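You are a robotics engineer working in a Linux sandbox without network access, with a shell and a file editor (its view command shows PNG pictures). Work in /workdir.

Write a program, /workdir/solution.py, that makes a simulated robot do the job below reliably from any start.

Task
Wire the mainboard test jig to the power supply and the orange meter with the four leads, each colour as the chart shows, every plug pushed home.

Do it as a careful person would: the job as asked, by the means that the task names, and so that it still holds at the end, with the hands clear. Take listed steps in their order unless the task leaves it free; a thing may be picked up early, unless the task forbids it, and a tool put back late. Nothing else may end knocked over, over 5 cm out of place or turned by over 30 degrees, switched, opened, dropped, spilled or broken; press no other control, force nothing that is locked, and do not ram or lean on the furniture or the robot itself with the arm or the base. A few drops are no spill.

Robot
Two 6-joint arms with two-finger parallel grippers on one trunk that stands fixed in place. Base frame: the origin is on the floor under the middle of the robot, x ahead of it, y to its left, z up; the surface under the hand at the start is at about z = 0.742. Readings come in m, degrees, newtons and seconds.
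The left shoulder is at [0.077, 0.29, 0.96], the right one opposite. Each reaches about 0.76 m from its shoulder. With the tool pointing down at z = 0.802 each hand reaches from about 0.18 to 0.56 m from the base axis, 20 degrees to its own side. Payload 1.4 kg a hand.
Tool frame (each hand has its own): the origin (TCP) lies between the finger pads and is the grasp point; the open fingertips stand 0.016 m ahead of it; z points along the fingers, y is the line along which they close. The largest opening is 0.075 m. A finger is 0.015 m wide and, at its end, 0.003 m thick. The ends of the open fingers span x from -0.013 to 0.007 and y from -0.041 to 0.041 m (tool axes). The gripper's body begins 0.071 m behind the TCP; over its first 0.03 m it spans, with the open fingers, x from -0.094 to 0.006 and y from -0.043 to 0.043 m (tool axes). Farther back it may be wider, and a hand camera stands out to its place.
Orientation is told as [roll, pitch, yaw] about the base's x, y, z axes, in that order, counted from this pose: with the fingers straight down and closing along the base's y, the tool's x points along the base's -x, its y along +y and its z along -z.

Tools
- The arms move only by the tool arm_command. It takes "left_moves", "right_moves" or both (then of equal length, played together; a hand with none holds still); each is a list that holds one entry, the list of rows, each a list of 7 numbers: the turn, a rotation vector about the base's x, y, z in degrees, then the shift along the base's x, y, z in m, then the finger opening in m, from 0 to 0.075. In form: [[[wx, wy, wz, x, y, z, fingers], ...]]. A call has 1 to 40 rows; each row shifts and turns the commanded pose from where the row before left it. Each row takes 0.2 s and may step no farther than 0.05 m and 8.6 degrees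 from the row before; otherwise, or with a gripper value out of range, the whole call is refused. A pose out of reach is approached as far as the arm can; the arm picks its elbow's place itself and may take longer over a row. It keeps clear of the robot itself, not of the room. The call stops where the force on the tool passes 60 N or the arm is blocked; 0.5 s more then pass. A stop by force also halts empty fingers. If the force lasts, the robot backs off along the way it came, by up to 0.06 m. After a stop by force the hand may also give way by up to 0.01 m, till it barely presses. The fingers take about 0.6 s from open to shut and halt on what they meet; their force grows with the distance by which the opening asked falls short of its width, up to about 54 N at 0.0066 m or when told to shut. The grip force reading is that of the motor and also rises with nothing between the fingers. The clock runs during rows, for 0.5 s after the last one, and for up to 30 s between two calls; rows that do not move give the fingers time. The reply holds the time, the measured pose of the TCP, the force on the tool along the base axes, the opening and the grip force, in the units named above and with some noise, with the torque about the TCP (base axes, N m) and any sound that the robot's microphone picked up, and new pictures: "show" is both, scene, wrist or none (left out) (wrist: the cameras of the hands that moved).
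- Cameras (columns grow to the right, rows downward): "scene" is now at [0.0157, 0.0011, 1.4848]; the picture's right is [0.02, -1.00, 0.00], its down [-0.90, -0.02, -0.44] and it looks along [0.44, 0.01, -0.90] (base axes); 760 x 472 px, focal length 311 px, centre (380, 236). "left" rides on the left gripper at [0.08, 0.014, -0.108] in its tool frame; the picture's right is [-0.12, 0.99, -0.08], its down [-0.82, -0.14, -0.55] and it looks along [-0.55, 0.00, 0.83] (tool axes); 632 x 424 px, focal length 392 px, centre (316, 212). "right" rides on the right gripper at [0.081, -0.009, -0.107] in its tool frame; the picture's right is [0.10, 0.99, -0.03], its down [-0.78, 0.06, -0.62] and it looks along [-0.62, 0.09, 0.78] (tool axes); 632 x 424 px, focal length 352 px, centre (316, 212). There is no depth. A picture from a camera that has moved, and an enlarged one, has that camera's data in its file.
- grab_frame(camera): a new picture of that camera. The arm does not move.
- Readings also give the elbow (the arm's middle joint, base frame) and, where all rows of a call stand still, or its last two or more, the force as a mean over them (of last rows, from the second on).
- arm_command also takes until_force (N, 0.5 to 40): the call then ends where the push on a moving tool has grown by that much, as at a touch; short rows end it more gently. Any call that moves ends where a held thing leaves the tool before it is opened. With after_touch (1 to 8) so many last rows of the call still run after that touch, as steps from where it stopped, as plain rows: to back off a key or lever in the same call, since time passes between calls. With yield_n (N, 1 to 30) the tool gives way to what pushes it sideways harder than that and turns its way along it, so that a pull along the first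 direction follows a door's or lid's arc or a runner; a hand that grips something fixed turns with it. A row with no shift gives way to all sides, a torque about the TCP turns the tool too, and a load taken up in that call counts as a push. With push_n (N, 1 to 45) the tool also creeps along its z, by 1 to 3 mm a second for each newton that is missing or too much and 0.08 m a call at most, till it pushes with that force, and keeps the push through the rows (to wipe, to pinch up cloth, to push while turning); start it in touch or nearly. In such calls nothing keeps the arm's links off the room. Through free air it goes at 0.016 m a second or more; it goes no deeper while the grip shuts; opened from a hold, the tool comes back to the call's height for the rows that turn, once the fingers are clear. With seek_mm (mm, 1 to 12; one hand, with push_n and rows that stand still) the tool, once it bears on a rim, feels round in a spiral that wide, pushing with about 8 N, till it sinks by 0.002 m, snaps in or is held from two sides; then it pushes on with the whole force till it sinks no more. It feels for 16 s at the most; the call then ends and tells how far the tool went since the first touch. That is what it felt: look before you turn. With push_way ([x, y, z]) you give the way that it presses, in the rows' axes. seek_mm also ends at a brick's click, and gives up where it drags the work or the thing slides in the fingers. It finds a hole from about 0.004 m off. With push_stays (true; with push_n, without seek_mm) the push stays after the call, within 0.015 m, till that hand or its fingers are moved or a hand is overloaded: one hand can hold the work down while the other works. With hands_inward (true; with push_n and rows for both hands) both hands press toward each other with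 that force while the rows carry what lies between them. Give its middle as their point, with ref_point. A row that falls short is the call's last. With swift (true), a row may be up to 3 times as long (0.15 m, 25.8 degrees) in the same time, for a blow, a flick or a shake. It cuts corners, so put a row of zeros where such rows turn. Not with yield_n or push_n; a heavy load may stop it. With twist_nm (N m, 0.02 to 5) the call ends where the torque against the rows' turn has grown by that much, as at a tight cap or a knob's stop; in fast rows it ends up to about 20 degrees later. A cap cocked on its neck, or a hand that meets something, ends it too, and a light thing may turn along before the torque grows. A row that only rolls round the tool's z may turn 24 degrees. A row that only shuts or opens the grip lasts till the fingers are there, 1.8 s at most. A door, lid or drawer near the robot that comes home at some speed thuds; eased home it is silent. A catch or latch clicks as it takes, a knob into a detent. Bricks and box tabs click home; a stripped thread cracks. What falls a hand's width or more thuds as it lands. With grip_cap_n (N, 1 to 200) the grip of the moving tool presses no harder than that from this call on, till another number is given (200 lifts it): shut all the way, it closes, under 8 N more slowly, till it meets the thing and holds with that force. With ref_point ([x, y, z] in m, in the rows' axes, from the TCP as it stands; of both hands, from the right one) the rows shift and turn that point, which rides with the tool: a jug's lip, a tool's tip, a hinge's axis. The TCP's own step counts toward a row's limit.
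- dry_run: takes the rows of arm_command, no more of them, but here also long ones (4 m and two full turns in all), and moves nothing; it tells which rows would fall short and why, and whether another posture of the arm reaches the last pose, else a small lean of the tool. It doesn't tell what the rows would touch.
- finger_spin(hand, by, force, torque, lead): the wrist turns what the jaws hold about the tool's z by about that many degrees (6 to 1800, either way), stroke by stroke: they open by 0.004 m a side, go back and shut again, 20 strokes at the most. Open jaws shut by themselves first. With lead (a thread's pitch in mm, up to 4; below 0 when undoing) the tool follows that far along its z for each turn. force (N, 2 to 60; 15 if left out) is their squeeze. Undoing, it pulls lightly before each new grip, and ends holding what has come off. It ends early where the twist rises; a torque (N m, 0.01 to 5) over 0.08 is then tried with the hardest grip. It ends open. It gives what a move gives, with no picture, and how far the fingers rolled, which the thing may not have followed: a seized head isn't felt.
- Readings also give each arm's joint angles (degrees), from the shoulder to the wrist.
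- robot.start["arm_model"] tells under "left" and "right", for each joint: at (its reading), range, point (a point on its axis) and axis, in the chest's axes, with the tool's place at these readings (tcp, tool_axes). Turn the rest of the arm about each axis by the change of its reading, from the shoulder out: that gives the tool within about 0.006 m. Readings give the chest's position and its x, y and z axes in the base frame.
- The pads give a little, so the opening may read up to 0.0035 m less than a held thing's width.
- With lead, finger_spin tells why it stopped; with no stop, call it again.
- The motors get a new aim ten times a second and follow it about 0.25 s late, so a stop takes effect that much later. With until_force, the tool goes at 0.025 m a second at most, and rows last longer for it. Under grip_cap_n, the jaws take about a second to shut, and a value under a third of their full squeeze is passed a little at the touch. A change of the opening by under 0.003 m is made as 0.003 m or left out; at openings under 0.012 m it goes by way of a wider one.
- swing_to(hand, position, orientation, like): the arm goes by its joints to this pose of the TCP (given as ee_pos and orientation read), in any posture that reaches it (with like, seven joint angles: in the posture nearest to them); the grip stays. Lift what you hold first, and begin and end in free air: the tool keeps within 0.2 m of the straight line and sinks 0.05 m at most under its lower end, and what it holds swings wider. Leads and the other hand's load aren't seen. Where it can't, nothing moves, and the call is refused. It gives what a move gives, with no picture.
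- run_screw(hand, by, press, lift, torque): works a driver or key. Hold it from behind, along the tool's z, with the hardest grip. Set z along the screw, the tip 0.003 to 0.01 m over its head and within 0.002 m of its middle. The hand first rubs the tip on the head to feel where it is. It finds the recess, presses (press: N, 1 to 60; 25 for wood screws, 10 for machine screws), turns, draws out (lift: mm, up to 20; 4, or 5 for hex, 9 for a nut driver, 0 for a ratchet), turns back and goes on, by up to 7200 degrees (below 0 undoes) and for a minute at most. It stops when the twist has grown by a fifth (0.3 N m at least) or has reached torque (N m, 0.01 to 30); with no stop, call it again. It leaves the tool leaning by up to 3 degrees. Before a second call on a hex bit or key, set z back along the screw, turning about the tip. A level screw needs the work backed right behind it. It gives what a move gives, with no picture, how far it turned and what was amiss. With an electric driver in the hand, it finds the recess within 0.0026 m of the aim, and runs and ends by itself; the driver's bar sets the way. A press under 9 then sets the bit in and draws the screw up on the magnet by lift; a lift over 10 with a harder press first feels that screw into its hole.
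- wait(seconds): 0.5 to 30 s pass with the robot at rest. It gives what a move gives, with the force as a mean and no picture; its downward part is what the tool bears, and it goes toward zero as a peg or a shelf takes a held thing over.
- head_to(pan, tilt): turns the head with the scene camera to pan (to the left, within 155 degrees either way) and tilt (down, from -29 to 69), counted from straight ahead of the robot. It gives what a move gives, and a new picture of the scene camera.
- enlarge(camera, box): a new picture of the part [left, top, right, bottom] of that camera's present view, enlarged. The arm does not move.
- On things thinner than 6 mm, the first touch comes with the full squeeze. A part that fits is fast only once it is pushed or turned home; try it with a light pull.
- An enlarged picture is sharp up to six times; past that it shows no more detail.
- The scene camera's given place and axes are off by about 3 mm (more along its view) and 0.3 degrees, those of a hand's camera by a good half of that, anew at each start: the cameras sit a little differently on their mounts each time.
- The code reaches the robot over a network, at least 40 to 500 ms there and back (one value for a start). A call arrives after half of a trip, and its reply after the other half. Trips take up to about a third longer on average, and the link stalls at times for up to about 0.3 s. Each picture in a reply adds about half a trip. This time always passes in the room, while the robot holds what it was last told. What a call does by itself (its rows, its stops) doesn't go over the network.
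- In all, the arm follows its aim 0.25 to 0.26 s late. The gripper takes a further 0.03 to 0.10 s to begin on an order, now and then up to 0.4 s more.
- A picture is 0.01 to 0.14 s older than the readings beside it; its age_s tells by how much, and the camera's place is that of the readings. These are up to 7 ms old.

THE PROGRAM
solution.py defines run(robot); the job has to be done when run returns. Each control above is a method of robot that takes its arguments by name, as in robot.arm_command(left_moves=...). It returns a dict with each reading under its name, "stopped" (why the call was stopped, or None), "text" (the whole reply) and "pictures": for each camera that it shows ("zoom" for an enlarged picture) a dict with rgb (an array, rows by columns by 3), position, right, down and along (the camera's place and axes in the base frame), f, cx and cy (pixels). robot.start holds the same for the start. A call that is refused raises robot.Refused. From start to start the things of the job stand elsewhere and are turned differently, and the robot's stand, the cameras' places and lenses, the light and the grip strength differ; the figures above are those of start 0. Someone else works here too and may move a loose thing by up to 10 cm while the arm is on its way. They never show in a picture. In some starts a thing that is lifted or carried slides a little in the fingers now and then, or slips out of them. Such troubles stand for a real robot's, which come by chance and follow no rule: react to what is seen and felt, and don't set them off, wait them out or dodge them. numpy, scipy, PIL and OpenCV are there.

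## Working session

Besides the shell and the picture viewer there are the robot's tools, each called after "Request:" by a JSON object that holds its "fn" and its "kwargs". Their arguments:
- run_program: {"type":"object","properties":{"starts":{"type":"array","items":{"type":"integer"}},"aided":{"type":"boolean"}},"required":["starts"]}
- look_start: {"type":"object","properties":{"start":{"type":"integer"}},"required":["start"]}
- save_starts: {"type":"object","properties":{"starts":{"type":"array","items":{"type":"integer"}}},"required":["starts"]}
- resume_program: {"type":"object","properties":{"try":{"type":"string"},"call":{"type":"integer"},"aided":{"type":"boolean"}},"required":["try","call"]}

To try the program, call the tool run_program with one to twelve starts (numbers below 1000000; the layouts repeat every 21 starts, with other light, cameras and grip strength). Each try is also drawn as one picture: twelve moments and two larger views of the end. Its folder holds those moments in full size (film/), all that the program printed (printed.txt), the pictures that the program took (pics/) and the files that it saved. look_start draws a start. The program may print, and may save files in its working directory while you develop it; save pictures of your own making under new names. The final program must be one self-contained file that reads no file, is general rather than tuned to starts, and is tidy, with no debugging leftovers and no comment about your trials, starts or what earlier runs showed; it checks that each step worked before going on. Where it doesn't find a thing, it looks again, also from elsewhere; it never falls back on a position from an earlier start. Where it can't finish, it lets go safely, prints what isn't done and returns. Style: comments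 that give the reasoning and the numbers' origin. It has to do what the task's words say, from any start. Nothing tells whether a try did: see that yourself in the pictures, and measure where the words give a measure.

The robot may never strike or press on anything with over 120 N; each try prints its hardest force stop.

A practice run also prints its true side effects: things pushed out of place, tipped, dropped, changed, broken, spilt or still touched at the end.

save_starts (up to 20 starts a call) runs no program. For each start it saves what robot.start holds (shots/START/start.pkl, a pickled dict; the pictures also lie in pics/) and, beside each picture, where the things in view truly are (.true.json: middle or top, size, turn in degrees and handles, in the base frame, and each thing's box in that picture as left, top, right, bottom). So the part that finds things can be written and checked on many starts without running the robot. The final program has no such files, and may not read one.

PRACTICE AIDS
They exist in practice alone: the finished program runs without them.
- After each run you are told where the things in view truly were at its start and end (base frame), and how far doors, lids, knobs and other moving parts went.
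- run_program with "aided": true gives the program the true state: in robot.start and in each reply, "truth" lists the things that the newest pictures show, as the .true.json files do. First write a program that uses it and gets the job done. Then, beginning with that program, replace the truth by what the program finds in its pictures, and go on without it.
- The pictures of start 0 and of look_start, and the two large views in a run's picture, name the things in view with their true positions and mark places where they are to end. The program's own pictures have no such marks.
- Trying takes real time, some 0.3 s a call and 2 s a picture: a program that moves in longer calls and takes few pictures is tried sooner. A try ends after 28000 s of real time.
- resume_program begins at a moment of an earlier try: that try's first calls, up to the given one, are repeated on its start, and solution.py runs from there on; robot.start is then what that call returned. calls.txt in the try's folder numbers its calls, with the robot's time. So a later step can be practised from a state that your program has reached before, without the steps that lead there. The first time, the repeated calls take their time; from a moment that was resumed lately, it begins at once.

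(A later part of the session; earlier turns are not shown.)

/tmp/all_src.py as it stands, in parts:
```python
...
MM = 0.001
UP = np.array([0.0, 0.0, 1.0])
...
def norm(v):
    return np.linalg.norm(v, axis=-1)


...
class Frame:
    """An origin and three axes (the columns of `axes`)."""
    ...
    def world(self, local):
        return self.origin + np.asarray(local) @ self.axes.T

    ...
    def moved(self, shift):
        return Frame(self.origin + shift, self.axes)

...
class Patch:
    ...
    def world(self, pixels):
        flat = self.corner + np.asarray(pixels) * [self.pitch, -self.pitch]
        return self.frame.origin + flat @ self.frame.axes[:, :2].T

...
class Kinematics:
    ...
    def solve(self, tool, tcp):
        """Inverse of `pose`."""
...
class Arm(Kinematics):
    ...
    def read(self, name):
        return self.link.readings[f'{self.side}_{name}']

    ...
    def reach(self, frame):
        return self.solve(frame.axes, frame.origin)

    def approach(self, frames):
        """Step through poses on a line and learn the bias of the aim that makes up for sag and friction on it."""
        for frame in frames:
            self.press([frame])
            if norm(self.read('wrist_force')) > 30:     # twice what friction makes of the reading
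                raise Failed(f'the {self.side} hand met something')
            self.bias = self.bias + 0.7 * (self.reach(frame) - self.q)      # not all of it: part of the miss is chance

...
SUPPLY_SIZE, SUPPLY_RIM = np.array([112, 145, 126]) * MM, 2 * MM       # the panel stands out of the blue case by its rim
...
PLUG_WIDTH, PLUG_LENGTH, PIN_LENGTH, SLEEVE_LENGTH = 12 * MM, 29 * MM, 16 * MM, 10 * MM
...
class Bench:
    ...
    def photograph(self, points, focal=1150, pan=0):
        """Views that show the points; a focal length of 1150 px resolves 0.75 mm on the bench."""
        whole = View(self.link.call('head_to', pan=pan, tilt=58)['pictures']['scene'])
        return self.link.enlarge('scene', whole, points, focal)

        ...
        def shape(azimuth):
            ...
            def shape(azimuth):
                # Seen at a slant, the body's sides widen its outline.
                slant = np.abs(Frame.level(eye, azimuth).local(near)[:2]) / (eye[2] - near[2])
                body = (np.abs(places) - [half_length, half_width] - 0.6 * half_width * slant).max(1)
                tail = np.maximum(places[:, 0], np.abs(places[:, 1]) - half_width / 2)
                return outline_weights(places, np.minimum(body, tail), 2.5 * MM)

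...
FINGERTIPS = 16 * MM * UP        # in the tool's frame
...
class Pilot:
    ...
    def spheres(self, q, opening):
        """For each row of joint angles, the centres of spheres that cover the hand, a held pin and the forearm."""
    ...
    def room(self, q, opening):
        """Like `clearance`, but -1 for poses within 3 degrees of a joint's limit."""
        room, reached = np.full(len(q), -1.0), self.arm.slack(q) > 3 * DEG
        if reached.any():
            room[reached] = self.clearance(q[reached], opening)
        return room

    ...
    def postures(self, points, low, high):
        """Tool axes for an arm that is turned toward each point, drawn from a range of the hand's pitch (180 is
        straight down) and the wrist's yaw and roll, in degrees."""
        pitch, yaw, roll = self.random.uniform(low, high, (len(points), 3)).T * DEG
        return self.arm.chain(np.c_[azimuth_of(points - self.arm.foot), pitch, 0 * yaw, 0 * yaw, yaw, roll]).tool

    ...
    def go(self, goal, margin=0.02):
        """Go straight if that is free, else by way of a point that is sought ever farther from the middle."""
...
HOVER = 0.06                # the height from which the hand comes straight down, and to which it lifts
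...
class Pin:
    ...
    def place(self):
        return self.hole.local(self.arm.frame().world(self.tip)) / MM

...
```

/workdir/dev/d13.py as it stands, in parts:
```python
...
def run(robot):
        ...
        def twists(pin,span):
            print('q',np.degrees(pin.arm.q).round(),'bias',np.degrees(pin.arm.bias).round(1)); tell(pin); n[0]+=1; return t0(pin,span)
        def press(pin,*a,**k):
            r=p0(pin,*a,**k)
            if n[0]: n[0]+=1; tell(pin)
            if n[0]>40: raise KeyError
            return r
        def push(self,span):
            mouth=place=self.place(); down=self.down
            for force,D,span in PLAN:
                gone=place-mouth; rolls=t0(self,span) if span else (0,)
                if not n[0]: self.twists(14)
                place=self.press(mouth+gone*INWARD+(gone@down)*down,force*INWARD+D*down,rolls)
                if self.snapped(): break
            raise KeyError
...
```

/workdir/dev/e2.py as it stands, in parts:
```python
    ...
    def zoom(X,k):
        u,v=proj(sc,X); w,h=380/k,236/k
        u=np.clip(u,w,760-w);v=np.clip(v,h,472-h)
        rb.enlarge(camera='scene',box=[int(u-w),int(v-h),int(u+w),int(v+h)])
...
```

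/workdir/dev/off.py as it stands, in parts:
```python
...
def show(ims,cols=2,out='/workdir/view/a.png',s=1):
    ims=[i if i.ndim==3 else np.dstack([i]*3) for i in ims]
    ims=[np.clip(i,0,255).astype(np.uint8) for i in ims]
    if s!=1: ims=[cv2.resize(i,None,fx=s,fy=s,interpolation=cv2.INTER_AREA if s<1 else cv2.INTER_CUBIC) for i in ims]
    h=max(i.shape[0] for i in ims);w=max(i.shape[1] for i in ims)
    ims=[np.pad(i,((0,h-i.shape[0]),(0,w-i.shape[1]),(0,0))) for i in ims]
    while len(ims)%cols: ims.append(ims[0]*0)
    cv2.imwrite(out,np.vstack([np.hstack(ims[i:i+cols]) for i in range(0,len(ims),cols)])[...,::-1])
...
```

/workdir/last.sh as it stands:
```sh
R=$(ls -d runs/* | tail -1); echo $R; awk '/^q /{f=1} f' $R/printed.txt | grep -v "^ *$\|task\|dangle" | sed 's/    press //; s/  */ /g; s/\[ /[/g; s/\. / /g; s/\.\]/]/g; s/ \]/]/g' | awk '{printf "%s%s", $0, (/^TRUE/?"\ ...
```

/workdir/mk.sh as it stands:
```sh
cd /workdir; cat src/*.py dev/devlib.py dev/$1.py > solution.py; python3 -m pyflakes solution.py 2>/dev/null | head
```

```bash
cd /workdir; bash last.sh
```

```text
runs/056_start72
q [54 76 39 8 29 65] bias [-0.1 -0.2 0.3 0.1 -0.5 -0.8] || TRUE plug [-33 -80 -29] yaw 0.0 tilt 90 hand [-29 -75 -29] 0 1 sup [0.593, 0.193, 0.8] -98.0 0
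[11.5 1.2 -0.5] 5 4 [14.1 4.2 -1.4] [-8 -5 -5] || TRUE plug [-33 -80 -29] yaw 1.0 tilt 90 hand [-26 -72 -30] 0 0 sup [0.593, 0.193, 0.8] -98.0 0
[14.1 2.2 0.6] 6 5 [16.3 5.1 -0.3] [-17 -0 -18] || TRUE plug [-33 -78 -29] yaw 1.0 tilt 90 hand [-26 -70 -31] 0 0 sup [0.593, 0.193, 0.8] -98.0 0
[16.3 3.2 1.6] 7 6 [20.1 6.1 -0.2] [-18 -1 -19] || TRUE plug [-34 -74 -29] yaw 1.0 tilt 90 hand [-26 -66 -32] 0 0 sup [0.593, 0.193, 0.8] -98.0 0
[20.1 3.7 2.1] 8 7 [22.9 6.5 0.3] [-21 -4 -20] || TRUE plug [-33 -75 -29] yaw 2.0 tilt 90 hand [-23 -64 -33] 1 0 sup [0.594, 0.194, 0.8] -99.0 0
[22.9 4.2 2.6] 9 8 [25.9 6.7 0.8] [-20 -5 -20] || TRUE plug [-33 -74 -29] yaw 2.0 tilt 90 hand [-23 -63 -33] 1 0 sup [0.596, 0.194, 0.8] -99.0 0
[25.9 4.5 2.9] 10 9 [32.3 6.2 1.1] [-10 -7 -10] || TRUE plug [-32 -74 -29] yaw 2.0 tilt 90 hand [-23 -65 -33] 2 0 sup [0.603, 0.193, 0.8] -100.0 0
[32.3 4.4 2.8] 11 10 [40.7 7.1 0.9] [-10 -9 -7] || TRUE plug [-32 -75 -29] yaw 2.0 tilt 90 hand [-22 -64 -34] 2 0 sup [0.611, 0.192, 0.8] -100.0 0
[40.7 4.7 3.2] 11 10 [47.9 7.5 1.4] [-13 -8 -11] || TRUE plug [-33 -74 -29] yaw 2.0 tilt 91 hand [-22 -64 -34] 2 0 sup [0.618, 0.191, 0.8] -100.0 0
[47.9 5.2 3.6] 9 10 [55.7 6 3] [-3 -11 0] || TRUE plug [-33 -73 -29] yaw 1.0 tilt 91 hand [-23 -65 -34] 2 1 sup [0.627, 0.191, 0.8] -100.0 0
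[55.7 5.3 3.7] 9 10 [65 7.7 1.5] [-6 -11 -5] || TRUE plug [-34 -74 -29] yaw 0.0 tilt 92 hand [-20 -65 -35] 1 1 sup [0.636, 0.191, 0.8] -100.0 0
[65 5.3 3.8] 9 10 [75.9 6.7 1.5] [-3 -10 -2] || TRUE plug [-33 -74 -30] yaw 0.0 tilt 92 hand [-19 -64 -34] 1 1 sup [0.646, 0.192, 0.8] -100.0 0
[75.9 4.9 3.3] 9 10 [87.5 8.2 -0.4] [-9 -9 -11] || TRUE plug [-33 -74 -30] yaw -2.0 tilt 93 hand [-17 -61 -34] 1 1 sup [0.655, 0.19, 0.8] -100.0 0
[87.5 4.6 3] 11 12 [97.1 14 -0.9] [-10 -10 -13] || TRUE plug [-34 -74 -30] yaw -3.0 tilt 93 hand [-18 -59 -37] 1 0 sup [0.662, 0.184, 0.8] -100.0 0
[97.1 7.2 5.7] 11 12 [100 16 -3.8] [-8 -12 -11] || TRUE plug [-32 -74 -30] yaw -2.0 tilt 93 hand [-16 -60 -36] 3 0 sup [0.665, 0.18, 0.8] -102.0 0
[100 6.7 5.2] 13 15 [102 19.6 -3.5] [-14 -12 -19] || TRUE plug [-33 -75 -30] yaw -2.0 tilt 93 hand [-17 -60 -39] 3 -1 sup [0.666, 0.177, 0.8] -102.0 0
[102 8.6 7.1] 13 15 [105.3 20.7 -1.8] [-15 -15 -19] || TRUE plug [-33 -74 -30] yaw -1.0 tilt 93 hand [-16 -57 -41] 3 -1 sup [0.666, 0.177, 0.8] -103.0 0
 ~~~~~~~~~^^^^^^^ ||  File "solution.py", line 1842, in push ||  raise KeyError || KeyError || 
```

```bash
cd /workdir && python3 - <<'EOF'
s=open('/workdir/dev/d13.py').read()
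s=s[s.index('\n')+1:]
s="PLAN=[(f,0,14) for f in (5,6,7.5,9,11,13,15,18,21,24,28)]\n"+'''
def hold_down(pilot, other):
    arm, bench = pilot.arm, pilot.bench
    width, depth, height = bench.scale * SUPPLY_SIZE
    spots = bench.supply.world(pilot.random.uniform([-0.03, 0.04, height], [0.03, depth - 0.04, height], (2000, 3)))
    tools = pilot.postures(spots, [130, -35, -110], [220, 35, 110])
    q = arm.solve(tools, spots + 0.01 * UP - tools @ FINGERTIPS)
    centres, radii = other.spheres(other.arm.q[None], PLUG_WIDTH)
    own, own_radii = pilot.spheres(q, 0)
    gap = np.min([(norm(own - c) - own_radii - r).min(1) for c, r in zip(centres[0], radii)], axis=0)
    cost = np.where(pilot.room(q, 0) > 0, 1 + tools[:, 2, 2] + 10 * np.maximum(0.1 - gap, 0), np.inf)
    i = cost.argmin(); print('HOLD', cost[i], gap[i], np.degrees(q[i]).round())
    pose = Frame(spots[i] - tools[i] @ FINGERTIPS, tools[i])
    arm.opening = 0
    pilot.go(arm.reach(pose.moved(HOVER * UP)))
    arm.approach([pose.moved(h * MM * UP) for h in (35, 20, 10)])
    arm.press([pose]); arm.press([pose], -25 * UP, FINGERTIPS); print(arm.read('wrist_force'))
'''+s
s=s.replace("            mouth=place=self.place(); down=self.down\n","            self.twists(14); b.photograph([self.hole.origin],1860,15); hold_down(job.pilots[0],job.pilots[1]); mouth=place=self.place(); down=self.down\n")
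open('/workdir/dev/d14.py','w').write(s)
EOF
bash mk.sh d14
```

```text
(no output)
```

Request:
{"fn": "resume_program", "kwargs": {"try": "053_start72", "call": 345, "aided": true}}

```text
start 72: the program ran to its end; ended at 779 s after 68 calls; force stops 0; side effects: none; picture: runs/057_start72/film.png
truly, at the start (base frame, m): red patch lead middle [0.444, 0.022, 0.742]; red banana plug middle [0.469, 0.252, 0.745], turned -15.0 degrees; red banana plug middle [0.381, -0.178, 0.745], turned -74.0 degrees; yellow patch lead middle [0.379, -0.215, 0.742]; yellow banana plug middle [0.401, 0.019, 0.745], turned -5.0 degrees; yellow banana plug middle [0.36, -0.45, 0.745], turned -5.0 degrees; black patch lead middle [0.327, 0.059, 0.743]; black banana plug middle [0.396, 0.271, 0.745], turned -30.0 degrees; black banana plug middle [0.339, -0.169, 0.745], turned 0.0 degrees; blue patch lead middle [0.292, -0.138, 0.742]; blue banana plug middle [0.347, 0.068, 0.745], turned 14.0 degrees; blue banana plug middle [0.259, -0.359, 0.745], turned -18.0 degrees; orange meter middle [0.461, -0.387, 0.757], turned -104.0 degrees; small power supply middle [0.592, 0.193, 0.8], turned -97.0 degrees
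truly, at the end (base frame, m): red patch lead middle [0.504, 0.054, 0.775]; red banana plug middle [0.515, -0.001, 0.775], turned 64.0 degrees; red banana plug middle [0.434, 0.239, 0.745], turned 49.0 degrees; yellow patch lead middle [0.324, -0.237, 0.777]; yellow banana plug middle [0.467, -0.189, 0.774], turned 28.0 degrees; yellow banana plug middle [0.253, -0.406, 0.745], turned -145.0 degrees; black patch lead middle [0.406, -0.017, 0.762]; black banana plug middle [0.502, -0.055, 0.774], turned 59.0 degrees; black banana plug middle [0.459, 0.066, 0.746], turned 63.0 degrees; blue patch lead middle [0.354, -0.206, 0.787]; blue banana plug middle [0.481, -0.136, 0.774], turned 29.0 degrees; blue banana plug middle [0.311, -0.387, 0.745], turned -158.0 degrees; door lever middle [0.277, 0.626, 1.02], turned to -0.0 degrees (shut 0.0, open 40.0)
truly, parts that move: door lever turns from 0 (shut) to 40 (open) degrees: -0 at the start, -0 to -0 on the way, -0 at the end
```

```bash
cd /workdir; bash last.sh; R=$(ls -d runs/* | tail -1); python3 - $R <<'EOF'
exec(open('/workdir/dev/off.py').read())
R=sys.argv[1]; im=cv2.imread(R+'/film.png')[...,::-1]; h=im.shape[0]; show([im[int(h*0.58):]],1)
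EOF
```

```text
runs/057_start72
q [54 75 41 8 29 64] bias [-0.2 -0.1 0.1 0.4 -0.5 -1] || TRUE plug [-34 -80 -29] yaw 0.0 tilt 90 hand [-29 -75 -28] -1 0 sup [0.592, 0.193, 0.8] -97.0 0
HOLD 0.42464054251665323 0.06031449070259126 [-2 60 24 79 4 -83] || supply -: no free way was found for the left arm. ||  touch 2 [0 -0.4 1.1] [-2.4, -5.5, 0.5] || 
```

View /workdir/view/a.png

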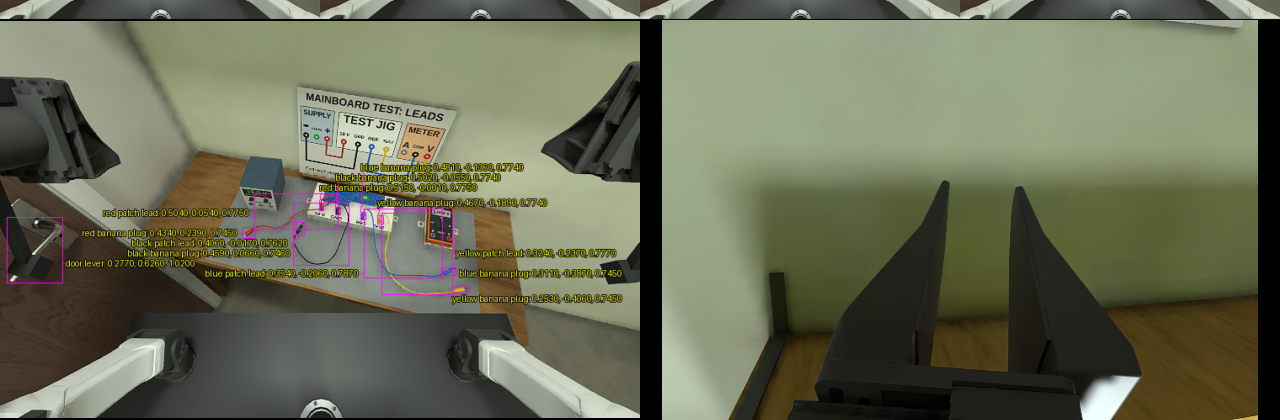

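```bash
cd /workdir && sed -i 's/cost = np.where(pilot.room(q, 0) > 0,/cost = np.where((pilot.room(q, 0) > 0) \& (pilot.room(arm.solve(tools, spots + 0.07 * UP - tools @ FINGERTIPS), 0) > 0),/' dev/d14.py && bash mk.sh d14
```

```text
(no output)
```

Request:
{"fn": "resume_program", "kwargs": {"try": "053_start72", "call": 345, "aided": true}}

```text
start 72: the program ran to its end; ended at 775 s after 65 calls; force stops 0; side effects: rig supply is still touched; rig black lead b is still touched; picture: runs/058_start72/film.png
truly, at the start (base frame, m): red patch lead middle [0.444, 0.022, 0.742]; red banana plug middle [0.469, 0.252, 0.745], turned -15.0 degrees; red banana plug middle [0.381, -0.178, 0.745], turned -74.0 degrees; yellow patch lead middle [0.379, -0.215, 0.742]; yellow banana plug middle [0.401, 0.019, 0.745], turned -5.0 degrees; yellow banana plug middle [0.36, -0.45, 0.745], turned -5.0 degrees; black patch lead middle [0.327, 0.059, 0.743]; black banana plug middle [0.396, 0.271, 0.745], turned -30.0 degrees; black banana plug middle [0.339, -0.169, 0.745], turned 0.0 degrees; blue patch lead middle [0.292, -0.138, 0.742]; blue banana plug middle [0.347, 0.068, 0.745], turned 14.0 degrees; blue banana plug middle [0.259, -0.359, 0.745], turned -18.0 degrees; orange meter middle [0.461, -0.387, 0.757], turned -104.0 degrees; small power supply middle [0.592, 0.193, 0.8], turned -97.0 degrees
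truly, at the end (base frame, m): red patch lead middle [0.504, 0.054, 0.775]; red banana plug middle [0.515, -0.001, 0.775], turned 64.0 degrees; red banana plug middle [0.434, 0.239, 0.745], turned 49.0 degrees; yellow patch lead middle [0.324, -0.237, 0.777]; yellow banana plug middle [0.467, -0.189, 0.774], turned 28.0 degrees; yellow banana plug middle [0.253, -0.406, 0.745], turned -145.0 degrees; black patch lead middle [0.468, 0.07, 0.766]; black banana plug middle [0.54, 0.234, 0.771], turned 83.0 degrees; blue patch lead middle [0.354, -0.206, 0.787]; blue banana plug middle [0.311, -0.387, 0.745], turned -158.0 degrees; small power supply middle [0.604, 0.191, 0.8], turned -98.0 degrees
truly, parts that move: door lever turns from 0 (shut) to 40 (open) degrees: -0 at the start, -0 to -0 on the way, -0 at the end
```

```bash
cd /workdir; bash last.sh; R=$(ls -d runs/* | tail -1); python3 - $R <<'EOF'
exec(open('/workdir/dev/off.py').read())
R=sys.argv[1]; show([cv2.imread(sorted(glob.glob(R+'/film/*'))[-1])[...,::-1],cv2.imread(sorted(glob.glob(R+'/pics/*zoom.png'))[-1])[...,::-1]],2)
EOF
```

```text
runs/058_start72
q [53 75 41 8 29 65] bias [-0.1 -0.4 0.6 -0.1 -0.7 -0.6] || TRUE plug [-33 -81 -29] yaw 0.0 tilt 90 hand [-27 -75 -27] 0 0 sup [0.593, 0.193, 0.8] -98.0 0
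HOLD 0.520296457642111 0.06749116493281566 [5 56 42 64 35 -65] || [-1.2, 3.4, 30.3] || [11.8 1.1 -3.1] 5 0 [15.3 0.7 -5] [-3 -4 4] || TRUE plug [-33 -80 -29] yaw 1.0 tilt 90 hand [-26 -71 -26] 1 0 sup [0.593, 0.193, 0.8] -98.0 0
[15.3 -0.1 -4.3] 6 0 [19.2 0.7 -5.5] [-5 -3 4] || TRUE plug [-33 -76 -29] yaw 1.0 tilt 90 hand [-26 -67 -25] 1 0 sup [0.593, 0.193, 0.8] -98.0 0
[19.2 -0.3 -4.5] 7.5 0 [21.2 1.1 -5.8] [-7 -4 1] || TRUE plug [-33 -75 -29] yaw 1.0 tilt 90 hand [-25 -65 -25] 1 0 sup [0.593, 0.193, 0.8] -98.0 0
[21.2 -0.3 -4.5] 9 0 [22.9 1.7 -6.3] [-10 -3 1] || TRUE plug [-33 -75 -29] yaw 2.0 tilt 90 hand [-24 -63 -25] 0 0 sup [0.593, 0.193, 0.8] -98.0 0
[22.9 -0.3 -4.5] 11 0 [24.9 2.3 -6.7] [-14 -4 -2] || TRUE plug [-33 -74 -29] yaw 2.0 tilt 90 hand [-24 -61 -25] 1 0 sup [0.593, 0.193, 0.8] -98.0 0
[24.9 -0.1 -4.3] 13 0 [28.4 1.8 -6.7] [-17 -1 -1] || TRUE plug [-33 -74 -29] yaw 2.0 tilt 90 hand [-24 -60 -25] 1 0 sup [0.595, 0.193, 0.8] -98.0 0
[28.4 -0.4 -4.6] 15 0 [34.6 1.6 -7.2] [-13 -5 4] || TRUE plug [-33 -73 -29] yaw 2.0 tilt 90 hand [-23 -58 -25] 1 0 sup [0.599, 0.192, 0.8] -99.0 0
 [409] heard snap stopped None || [34.6 -0.7 -5] 18 0 [43.5 2 -9.1] [-13 -3 7] || TRUE plug [-34 -69 -29] yaw 1.0 tilt 90 hand [-23 -54 -24] 0 0 sup [0.604, 0.191, 0.8] -98.0 0
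 ~~~~~~~~~^^^^^^^ ||  File "solution.py", line 1859, in push ||  raise KeyError || KeyError || 
```

View /workdir/view/a.png

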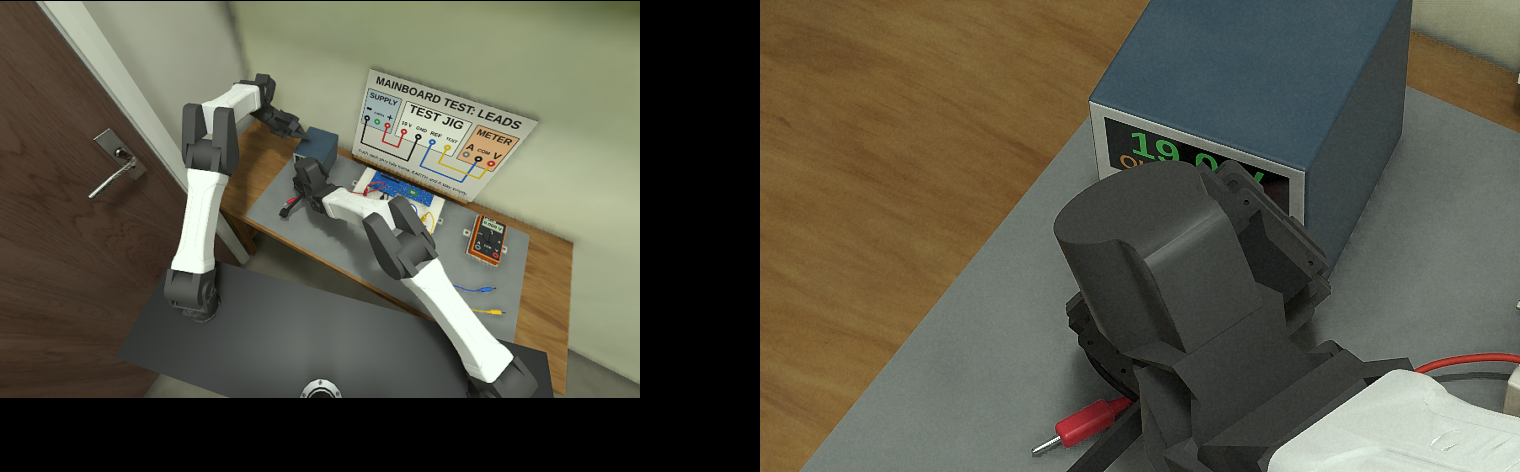

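```bash
cd /workdir && sed -i '1s/.*/PLAN=[(f,2,40) for f in (5,6,7,7,8,8,9,9,10,10,11,12,13,15,18)]/; s/b.photograph(\[self.hole.origin\],1860,15); //' dev/d14.py && bash mk.sh d14
```

```text
(no output)
```

Request:
{"fn": "resume_program", "kwargs": {"try": "053_start72", "call": 345, "aided": true}}

```text
start 72: the program ran to its end; ended at 779 s after 61 calls; force stops 0; side effects: rig supply is still touched; rig black lead b is still touched; picture: runs/059_start72/film.png
truly, at the start (base frame, m): red patch lead middle [0.444, 0.022, 0.742]; red banana plug middle [0.469, 0.252, 0.745], turned -15.0 degrees; red banana plug middle [0.381, -0.178, 0.745], turned -74.0 degrees; yellow patch lead middle [0.379, -0.215, 0.742]; yellow banana plug middle [0.401, 0.019, 0.745], turned -5.0 degrees; yellow banana plug middle [0.36, -0.45, 0.745], turned -5.0 degrees; black patch lead middle [0.327, 0.059, 0.743]; black banana plug middle [0.396, 0.271, 0.745], turned -30.0 degrees; black banana plug middle [0.339, -0.169, 0.745], turned 0.0 degrees; blue patch lead middle [0.292, -0.138, 0.742]; blue banana plug middle [0.347, 0.068, 0.745], turned 14.0 degrees; blue banana plug middle [0.259, -0.359, 0.745], turned -18.0 degrees; orange meter middle [0.461, -0.387, 0.757], turned -104.0 degrees; small power supply middle [0.592, 0.193, 0.8], turned -97.0 degrees
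truly, at the end (base frame, m): red patch lead middle [0.504, 0.054, 0.775]; red banana plug middle [0.515, -0.001, 0.775], turned 64.0 degrees; red banana plug middle [0.434, 0.239, 0.745], turned 49.0 degrees; yellow patch lead middle [0.324, -0.237, 0.777]; yellow banana plug middle [0.467, -0.189, 0.774], turned 28.0 degrees; yellow banana plug middle [0.253, -0.406, 0.745], turned -145.0 degrees; black patch lead middle [0.467, 0.072, 0.766]; black banana plug middle [0.502, -0.055, 0.774], turned 59.0 degrees; black banana plug middle [0.533, 0.238, 0.771], turned 82.0 degrees; blue patch lead middle [0.354, -0.206, 0.787]; blue banana plug middle [0.311, -0.387, 0.745], turned -158.0 degrees; small power supply middle [0.597, 0.194, 0.8], turned -99.0 degrees
truly, parts that move: door lever turns from 0 (shut) to 40 (open) degrees: -0 at the start, -0 to -0 on the way, -0 at the end
```

```bash
cd /workdir; bash last.sh; cat >> t17.py <<'EOF'
import collections
B=collections.defaultdict(list)
for r in rows:
    P=np.array(r['P'])
    if r['snap'] is not None and r['snap']<len(P): B[r['R']].append(('S' if 'supply' in r['name'] else '')+'%.0f'%P[r['snap'],3])
for k in B: print(k,' '.join(B[k]))
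EOF
python3 t17.py runs/051_start* runs/053_start* | tail -20
```

```text
runs/059_start72
q [54 76 39 9 29 65] bias [-0.1 0 -0.2 0.5 -0.6 -0.5] || TRUE plug [-33 -80 -29] yaw 0.0 tilt 90 hand [-29 -75 -29] 0 1 sup [0.593, 0.193, 0.8] -98.0 0
HOLD 0.5363199579203997 0.0658888149049868 [5 56 42 64 35 -65] || [-3.4, 2.6, 30.4] || [11.5 1.2 -0.5] 5 2 [16.8 1.5 -2.1] [1 -4 6] || TRUE plug [-33 -76 -29] yaw 1.0 tilt 90 hand [-27 -69 -28] 0 1 sup [0.593, 0.193, 0.8] -98.0 0
[16.8 0.6 -1.1] 6 2 [20 2.4 -2.3] [-6 -3 1] || TRUE plug [-33 -75 -29] yaw 1.0 tilt 90 hand [-27 -66 -28] 0 0 sup [0.593, 0.193, 0.8] -98.0 0
[20 0.9 -0.8] 7 2 [23.2 2.3 -1.2] [-12 2 -8] || TRUE plug [-32 -74 -29] yaw 2.0 tilt 90 hand [-25 -64 -29] 2 0 sup [0.594, 0.194, 0.8] -99.0 0
[23.2 1.4 -0.3] 7 2 [25.1 1.3 -1.3] [-6 -5 3] || TRUE plug [-33 -74 -29] yaw 2.0 tilt 90 hand [-26 -63 -28] 1 0 sup [0.595, 0.194, 0.8] -99.0 0
[25.1 0.8 -0.9] 8 2 [27.9 1.4 -1.2] [-12 -0 -4] || TRUE plug [-33 -72 -29] yaw 2.0 tilt 90 hand [-26 -62 -28] 1 0 sup [0.596, 0.194, 0.8] -99.0 0
 [405] heard snap stopped None || [27.9 0.9 -0.8] 8 2 [30.7 1 -0.8] [-8 -4 2] || TRUE plug [-33 -70 -29] yaw 1.0 tilt 90 hand [-26 -60 -28] 1 0 sup [0.597, 0.194, 0.8] -99.0 0
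 ~~~~~~~~~^^^^^^^ ||  File "solution.py", line 1859, in push ||  raise KeyError || KeyError || t22 18 16 11 10 S13 S10 11 9
t24 11 16 11 21 S11 S5 10 13
t25 8 7 6 9 S5 S4 10 10
t26 6 4 5 5 S5 S5 5 5
t27 11 6 8 11 S7 S9
t30 5 5 5 7 S5 6 7
t31 17 22 19 11 S8 S8 10 13
t50 6 5 6 6 S6 5 4
t63 8 9 14 8 S6 10 11
t64 6 8 7 7 S5 S8 7 6
t65 7 4 6 5 S5 S8 8
t66 5 6 7 6 S4 S5 8 6
t67 12 12 10 9 S6 S5 11 11
t68 8 8 6 9 S12 S9 10 6
t69 8 10 7 10 S8 S5 5 8
t70 8 12 9 10 S6 S7 12 12
t71 6 7 9 11 S6 S5 7 7
t72 10 12 9 15 S9 12 17
t73 13 9 10 9 S6 S7 8 11
t86 5 8 5 4 S5 S6 5 6
```

```bash
cd /workdir && ls && wc -l src/*.py && cat mk.sh && cat dev/d6.py && cat dev/d14.py
```

```text
cal_all.py
cal_lin.py
cal_new.py
cal_play.py
cal_pnp.py
cal_sel.py
cal_sel2.py
cal_sel3.py
cal_sel4.py
cal_sel5.py
cal_sel6.py
cal_sel7.py
cal_sel8.py
cal_sel9.py
cal_val.py
calls.py
dev
e1.py
e2.py
ed.py
ends.py
hang.py
ins.py
last.sh
mk.sh
mont.py
old
p.sh
pics
recal.py
recal2.py
recal3.py
recal4.py
runs
shots
solution.py
src
start0
surv.py
sw.py
t1.py
t10.py
t11.py
t12.py
t13.py
t14.py
t15.py
t16.py
t17.py
t18.py
t19.py
t2.py
t3.py
t4.py
t5.py
t6.py
t7.py
t8.py
t9.py
tcol.py
tr.sh
view
  170 src/a_geom.py
  105 src/b_kin.py
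  134 src/c_arm.py
  163 src/d_see.py
  284 src/e_bench.py
  120 src/f_plan.py
  136 src/g_calib.py
   58 src/h_hold.py
  315 src/i_skill.py
  298 src/j_job.py
 1783 total
cd /workdir; cat src/*.py dev/devlib.py dev/$1.py > solution.py; python3 -m pyflakes solution.py 2>/dev/null | head
RESUME=('/workdir/runs/053_start72/s4.pkl',345)
STEPS=1
def run(robot):
    global dangle
    rb=Rec(robot); d0=dangle; snaps=[0]
    def dangle(pilot,spot):
        d0(pilot,spot)
        if snaps[0]%4==0:
            r=rb.head_to(pan=0,tilt=45); im=r['pictures']['scene']['rgb']
            cv2.imwrite('hang_%d_%d.jpg'%(sum(job.tries.values()),snaps[0]%4),np.uint8(im)[...,::-1])
        snaps[0]+=1
    try:
        if RESUME:
            job=back(rb,RESUME[0]); rb.base=RESUME[1]
            for p in job.pilots:
                if len(p.arm.error)<24: p.arm.error=np.r_[p.arm.error,np.zeros(6)]; p.arm.limits[2,0]=18*DEG
            for k in ('failures','wipes'):
                if not hasattr(job,k): setattr(job,k,Counter())
            if not hasattr(job.bench,'snapped'): job.bench.snapped=job.snapped
        else:
            job=Job(rb); job.prepare(); keep(rb,'s0',job)
        for i in range(STEPS):
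            if not job.open_sockets(): break
            job.step(); keep(rb,'s%d'%sum(job.tries.values()),job)
            if job.bench.unseen: print('UNSEEN',job.bench.unseen)
        job.report()
    except Exception:
        import traceback; print(traceback.format_exc()[-900:])
    finally:
        rb.save(); print(' '*3000)
PLAN=[(f,2,40) for f in (5,6,7,7,8,8,9,9,10,10,11,12,13,15,18)]

def hold_down(pilot, other):
    arm, bench = pilot.arm, pilot.bench
    width, depth, height = bench.scale * SUPPLY_SIZE
    spots = bench.supply.world(pilot.random.uniform([-0.03, 0.04, height], [0.03, depth - 0.04, height], (2000, 3)))
    tools = pilot.postures(spots, [130, -35, -110], [220, 35, 110])
    q = arm.solve(tools, spots + 0.01 * UP - tools @ FINGERTIPS)
    centres, radii = other.spheres(other.arm.q[None], PLUG_WIDTH)
    own, own_radii = pilot.spheres(q, 0)
    gap = np.min([(norm(own - c) - own_radii - r).min(1) for c, r in zip(centres[0], radii)], axis=0)
    cost = np.where((pilot.room(q, 0) > 0) & (pilot.room(arm.solve(tools, spots + 0.07 * UP - tools @ FINGERTIPS), 0) > 0), 1 + tools[:, 2, 2] + 10 * np.maximum(0.1 - gap, 0), np.inf)
    i = cost.argmin(); print('HOLD', cost[i], gap[i], np.degrees(q[i]).round())
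    pose = Frame(spots[i] - tools[i] @ FINGERTIPS, tools[i])
    arm.opening = 0
    pilot.go(arm.reach(pose.moved(HOVER * UP)))
    arm.approach([pose.moved(h * MM * UP) for h in (35, 20, 10)])
    arm.press([pose]); arm.press([pose], -25 * UP, FINGERTIPS); print(arm.read('wrist_force'))
RESUME=('/workdir/runs/053_start72/s4.pkl',345)
def run(robot):
    rb=Rec(robot)
    try:
        job=back(rb,RESUME[0]); rb.base=RESUME[1]
        if not hasattr(job.bench,'snapped'): job.bench.snapped=job.snapped
        b=job.bench; p0=Pin.press; n=[0]; t0=Pin.twists
        def tell(pin):
            g=rb.grab_frame(camera=pin.arm.side); t=true_plug(rb,pin.arm.frame().origin); s=[x for x in g['truth'] if 'supply' in x['name']][0]
            S=Frame.level(s['centre'],s['yaw']*DEG); h=pin.arm.frame()@pin.pilot.hold.inverse(); ax=h.axes[:,0]@S.axes
            print('TRUE plug',(S.local(t['centre'])*1e3).round(),'yaw',(t['yaw']-s['yaw']+90)%180-90,'tilt',t['tilt'],'hand',(S.local(h.world([0.008,0,0]))*1e3).round(),round(azimuth_of(ax)/DEG-90),round(np.arcsin(ax[2])/DEG),'sup',s['centre'],s['yaw'],s['tilt'])
        def twists(pin,span):
            print('q',np.degrees(pin.arm.q).round(),'bias',np.degrees(pin.arm.bias).round(1)); tell(pin); n[0]+=1; return t0(pin,span)
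        def press(pin,*a,**k):
            r=p0(pin,*a,**k)
            if n[0]: n[0]+=1; tell(pin)
            if n[0]>40: raise KeyError
            return r
        def push(self,span):
            self.twists(14); hold_down(job.pilots[0],job.pilots[1]); mouth=place=self.place(); down=self.down
            for force,D,span in PLAN:
                gone=place-mouth; rolls=t0(self,span) if span else (0,)
                if not n[0]: self.twists(14)
                place=self.press(mouth+gone*INWARD+(gone@down)*down,force*INWARD+D*down,rolls)
                if self.snapped(): break
            raise KeyError
        Pin.push=push
        Pin.press=press; Pin.twists=twists
        job.step()
    except Exception:
        import traceback; print(traceback.format_exc()[-100:])
    finally:
        rb.save(); print(' '*3000)
```

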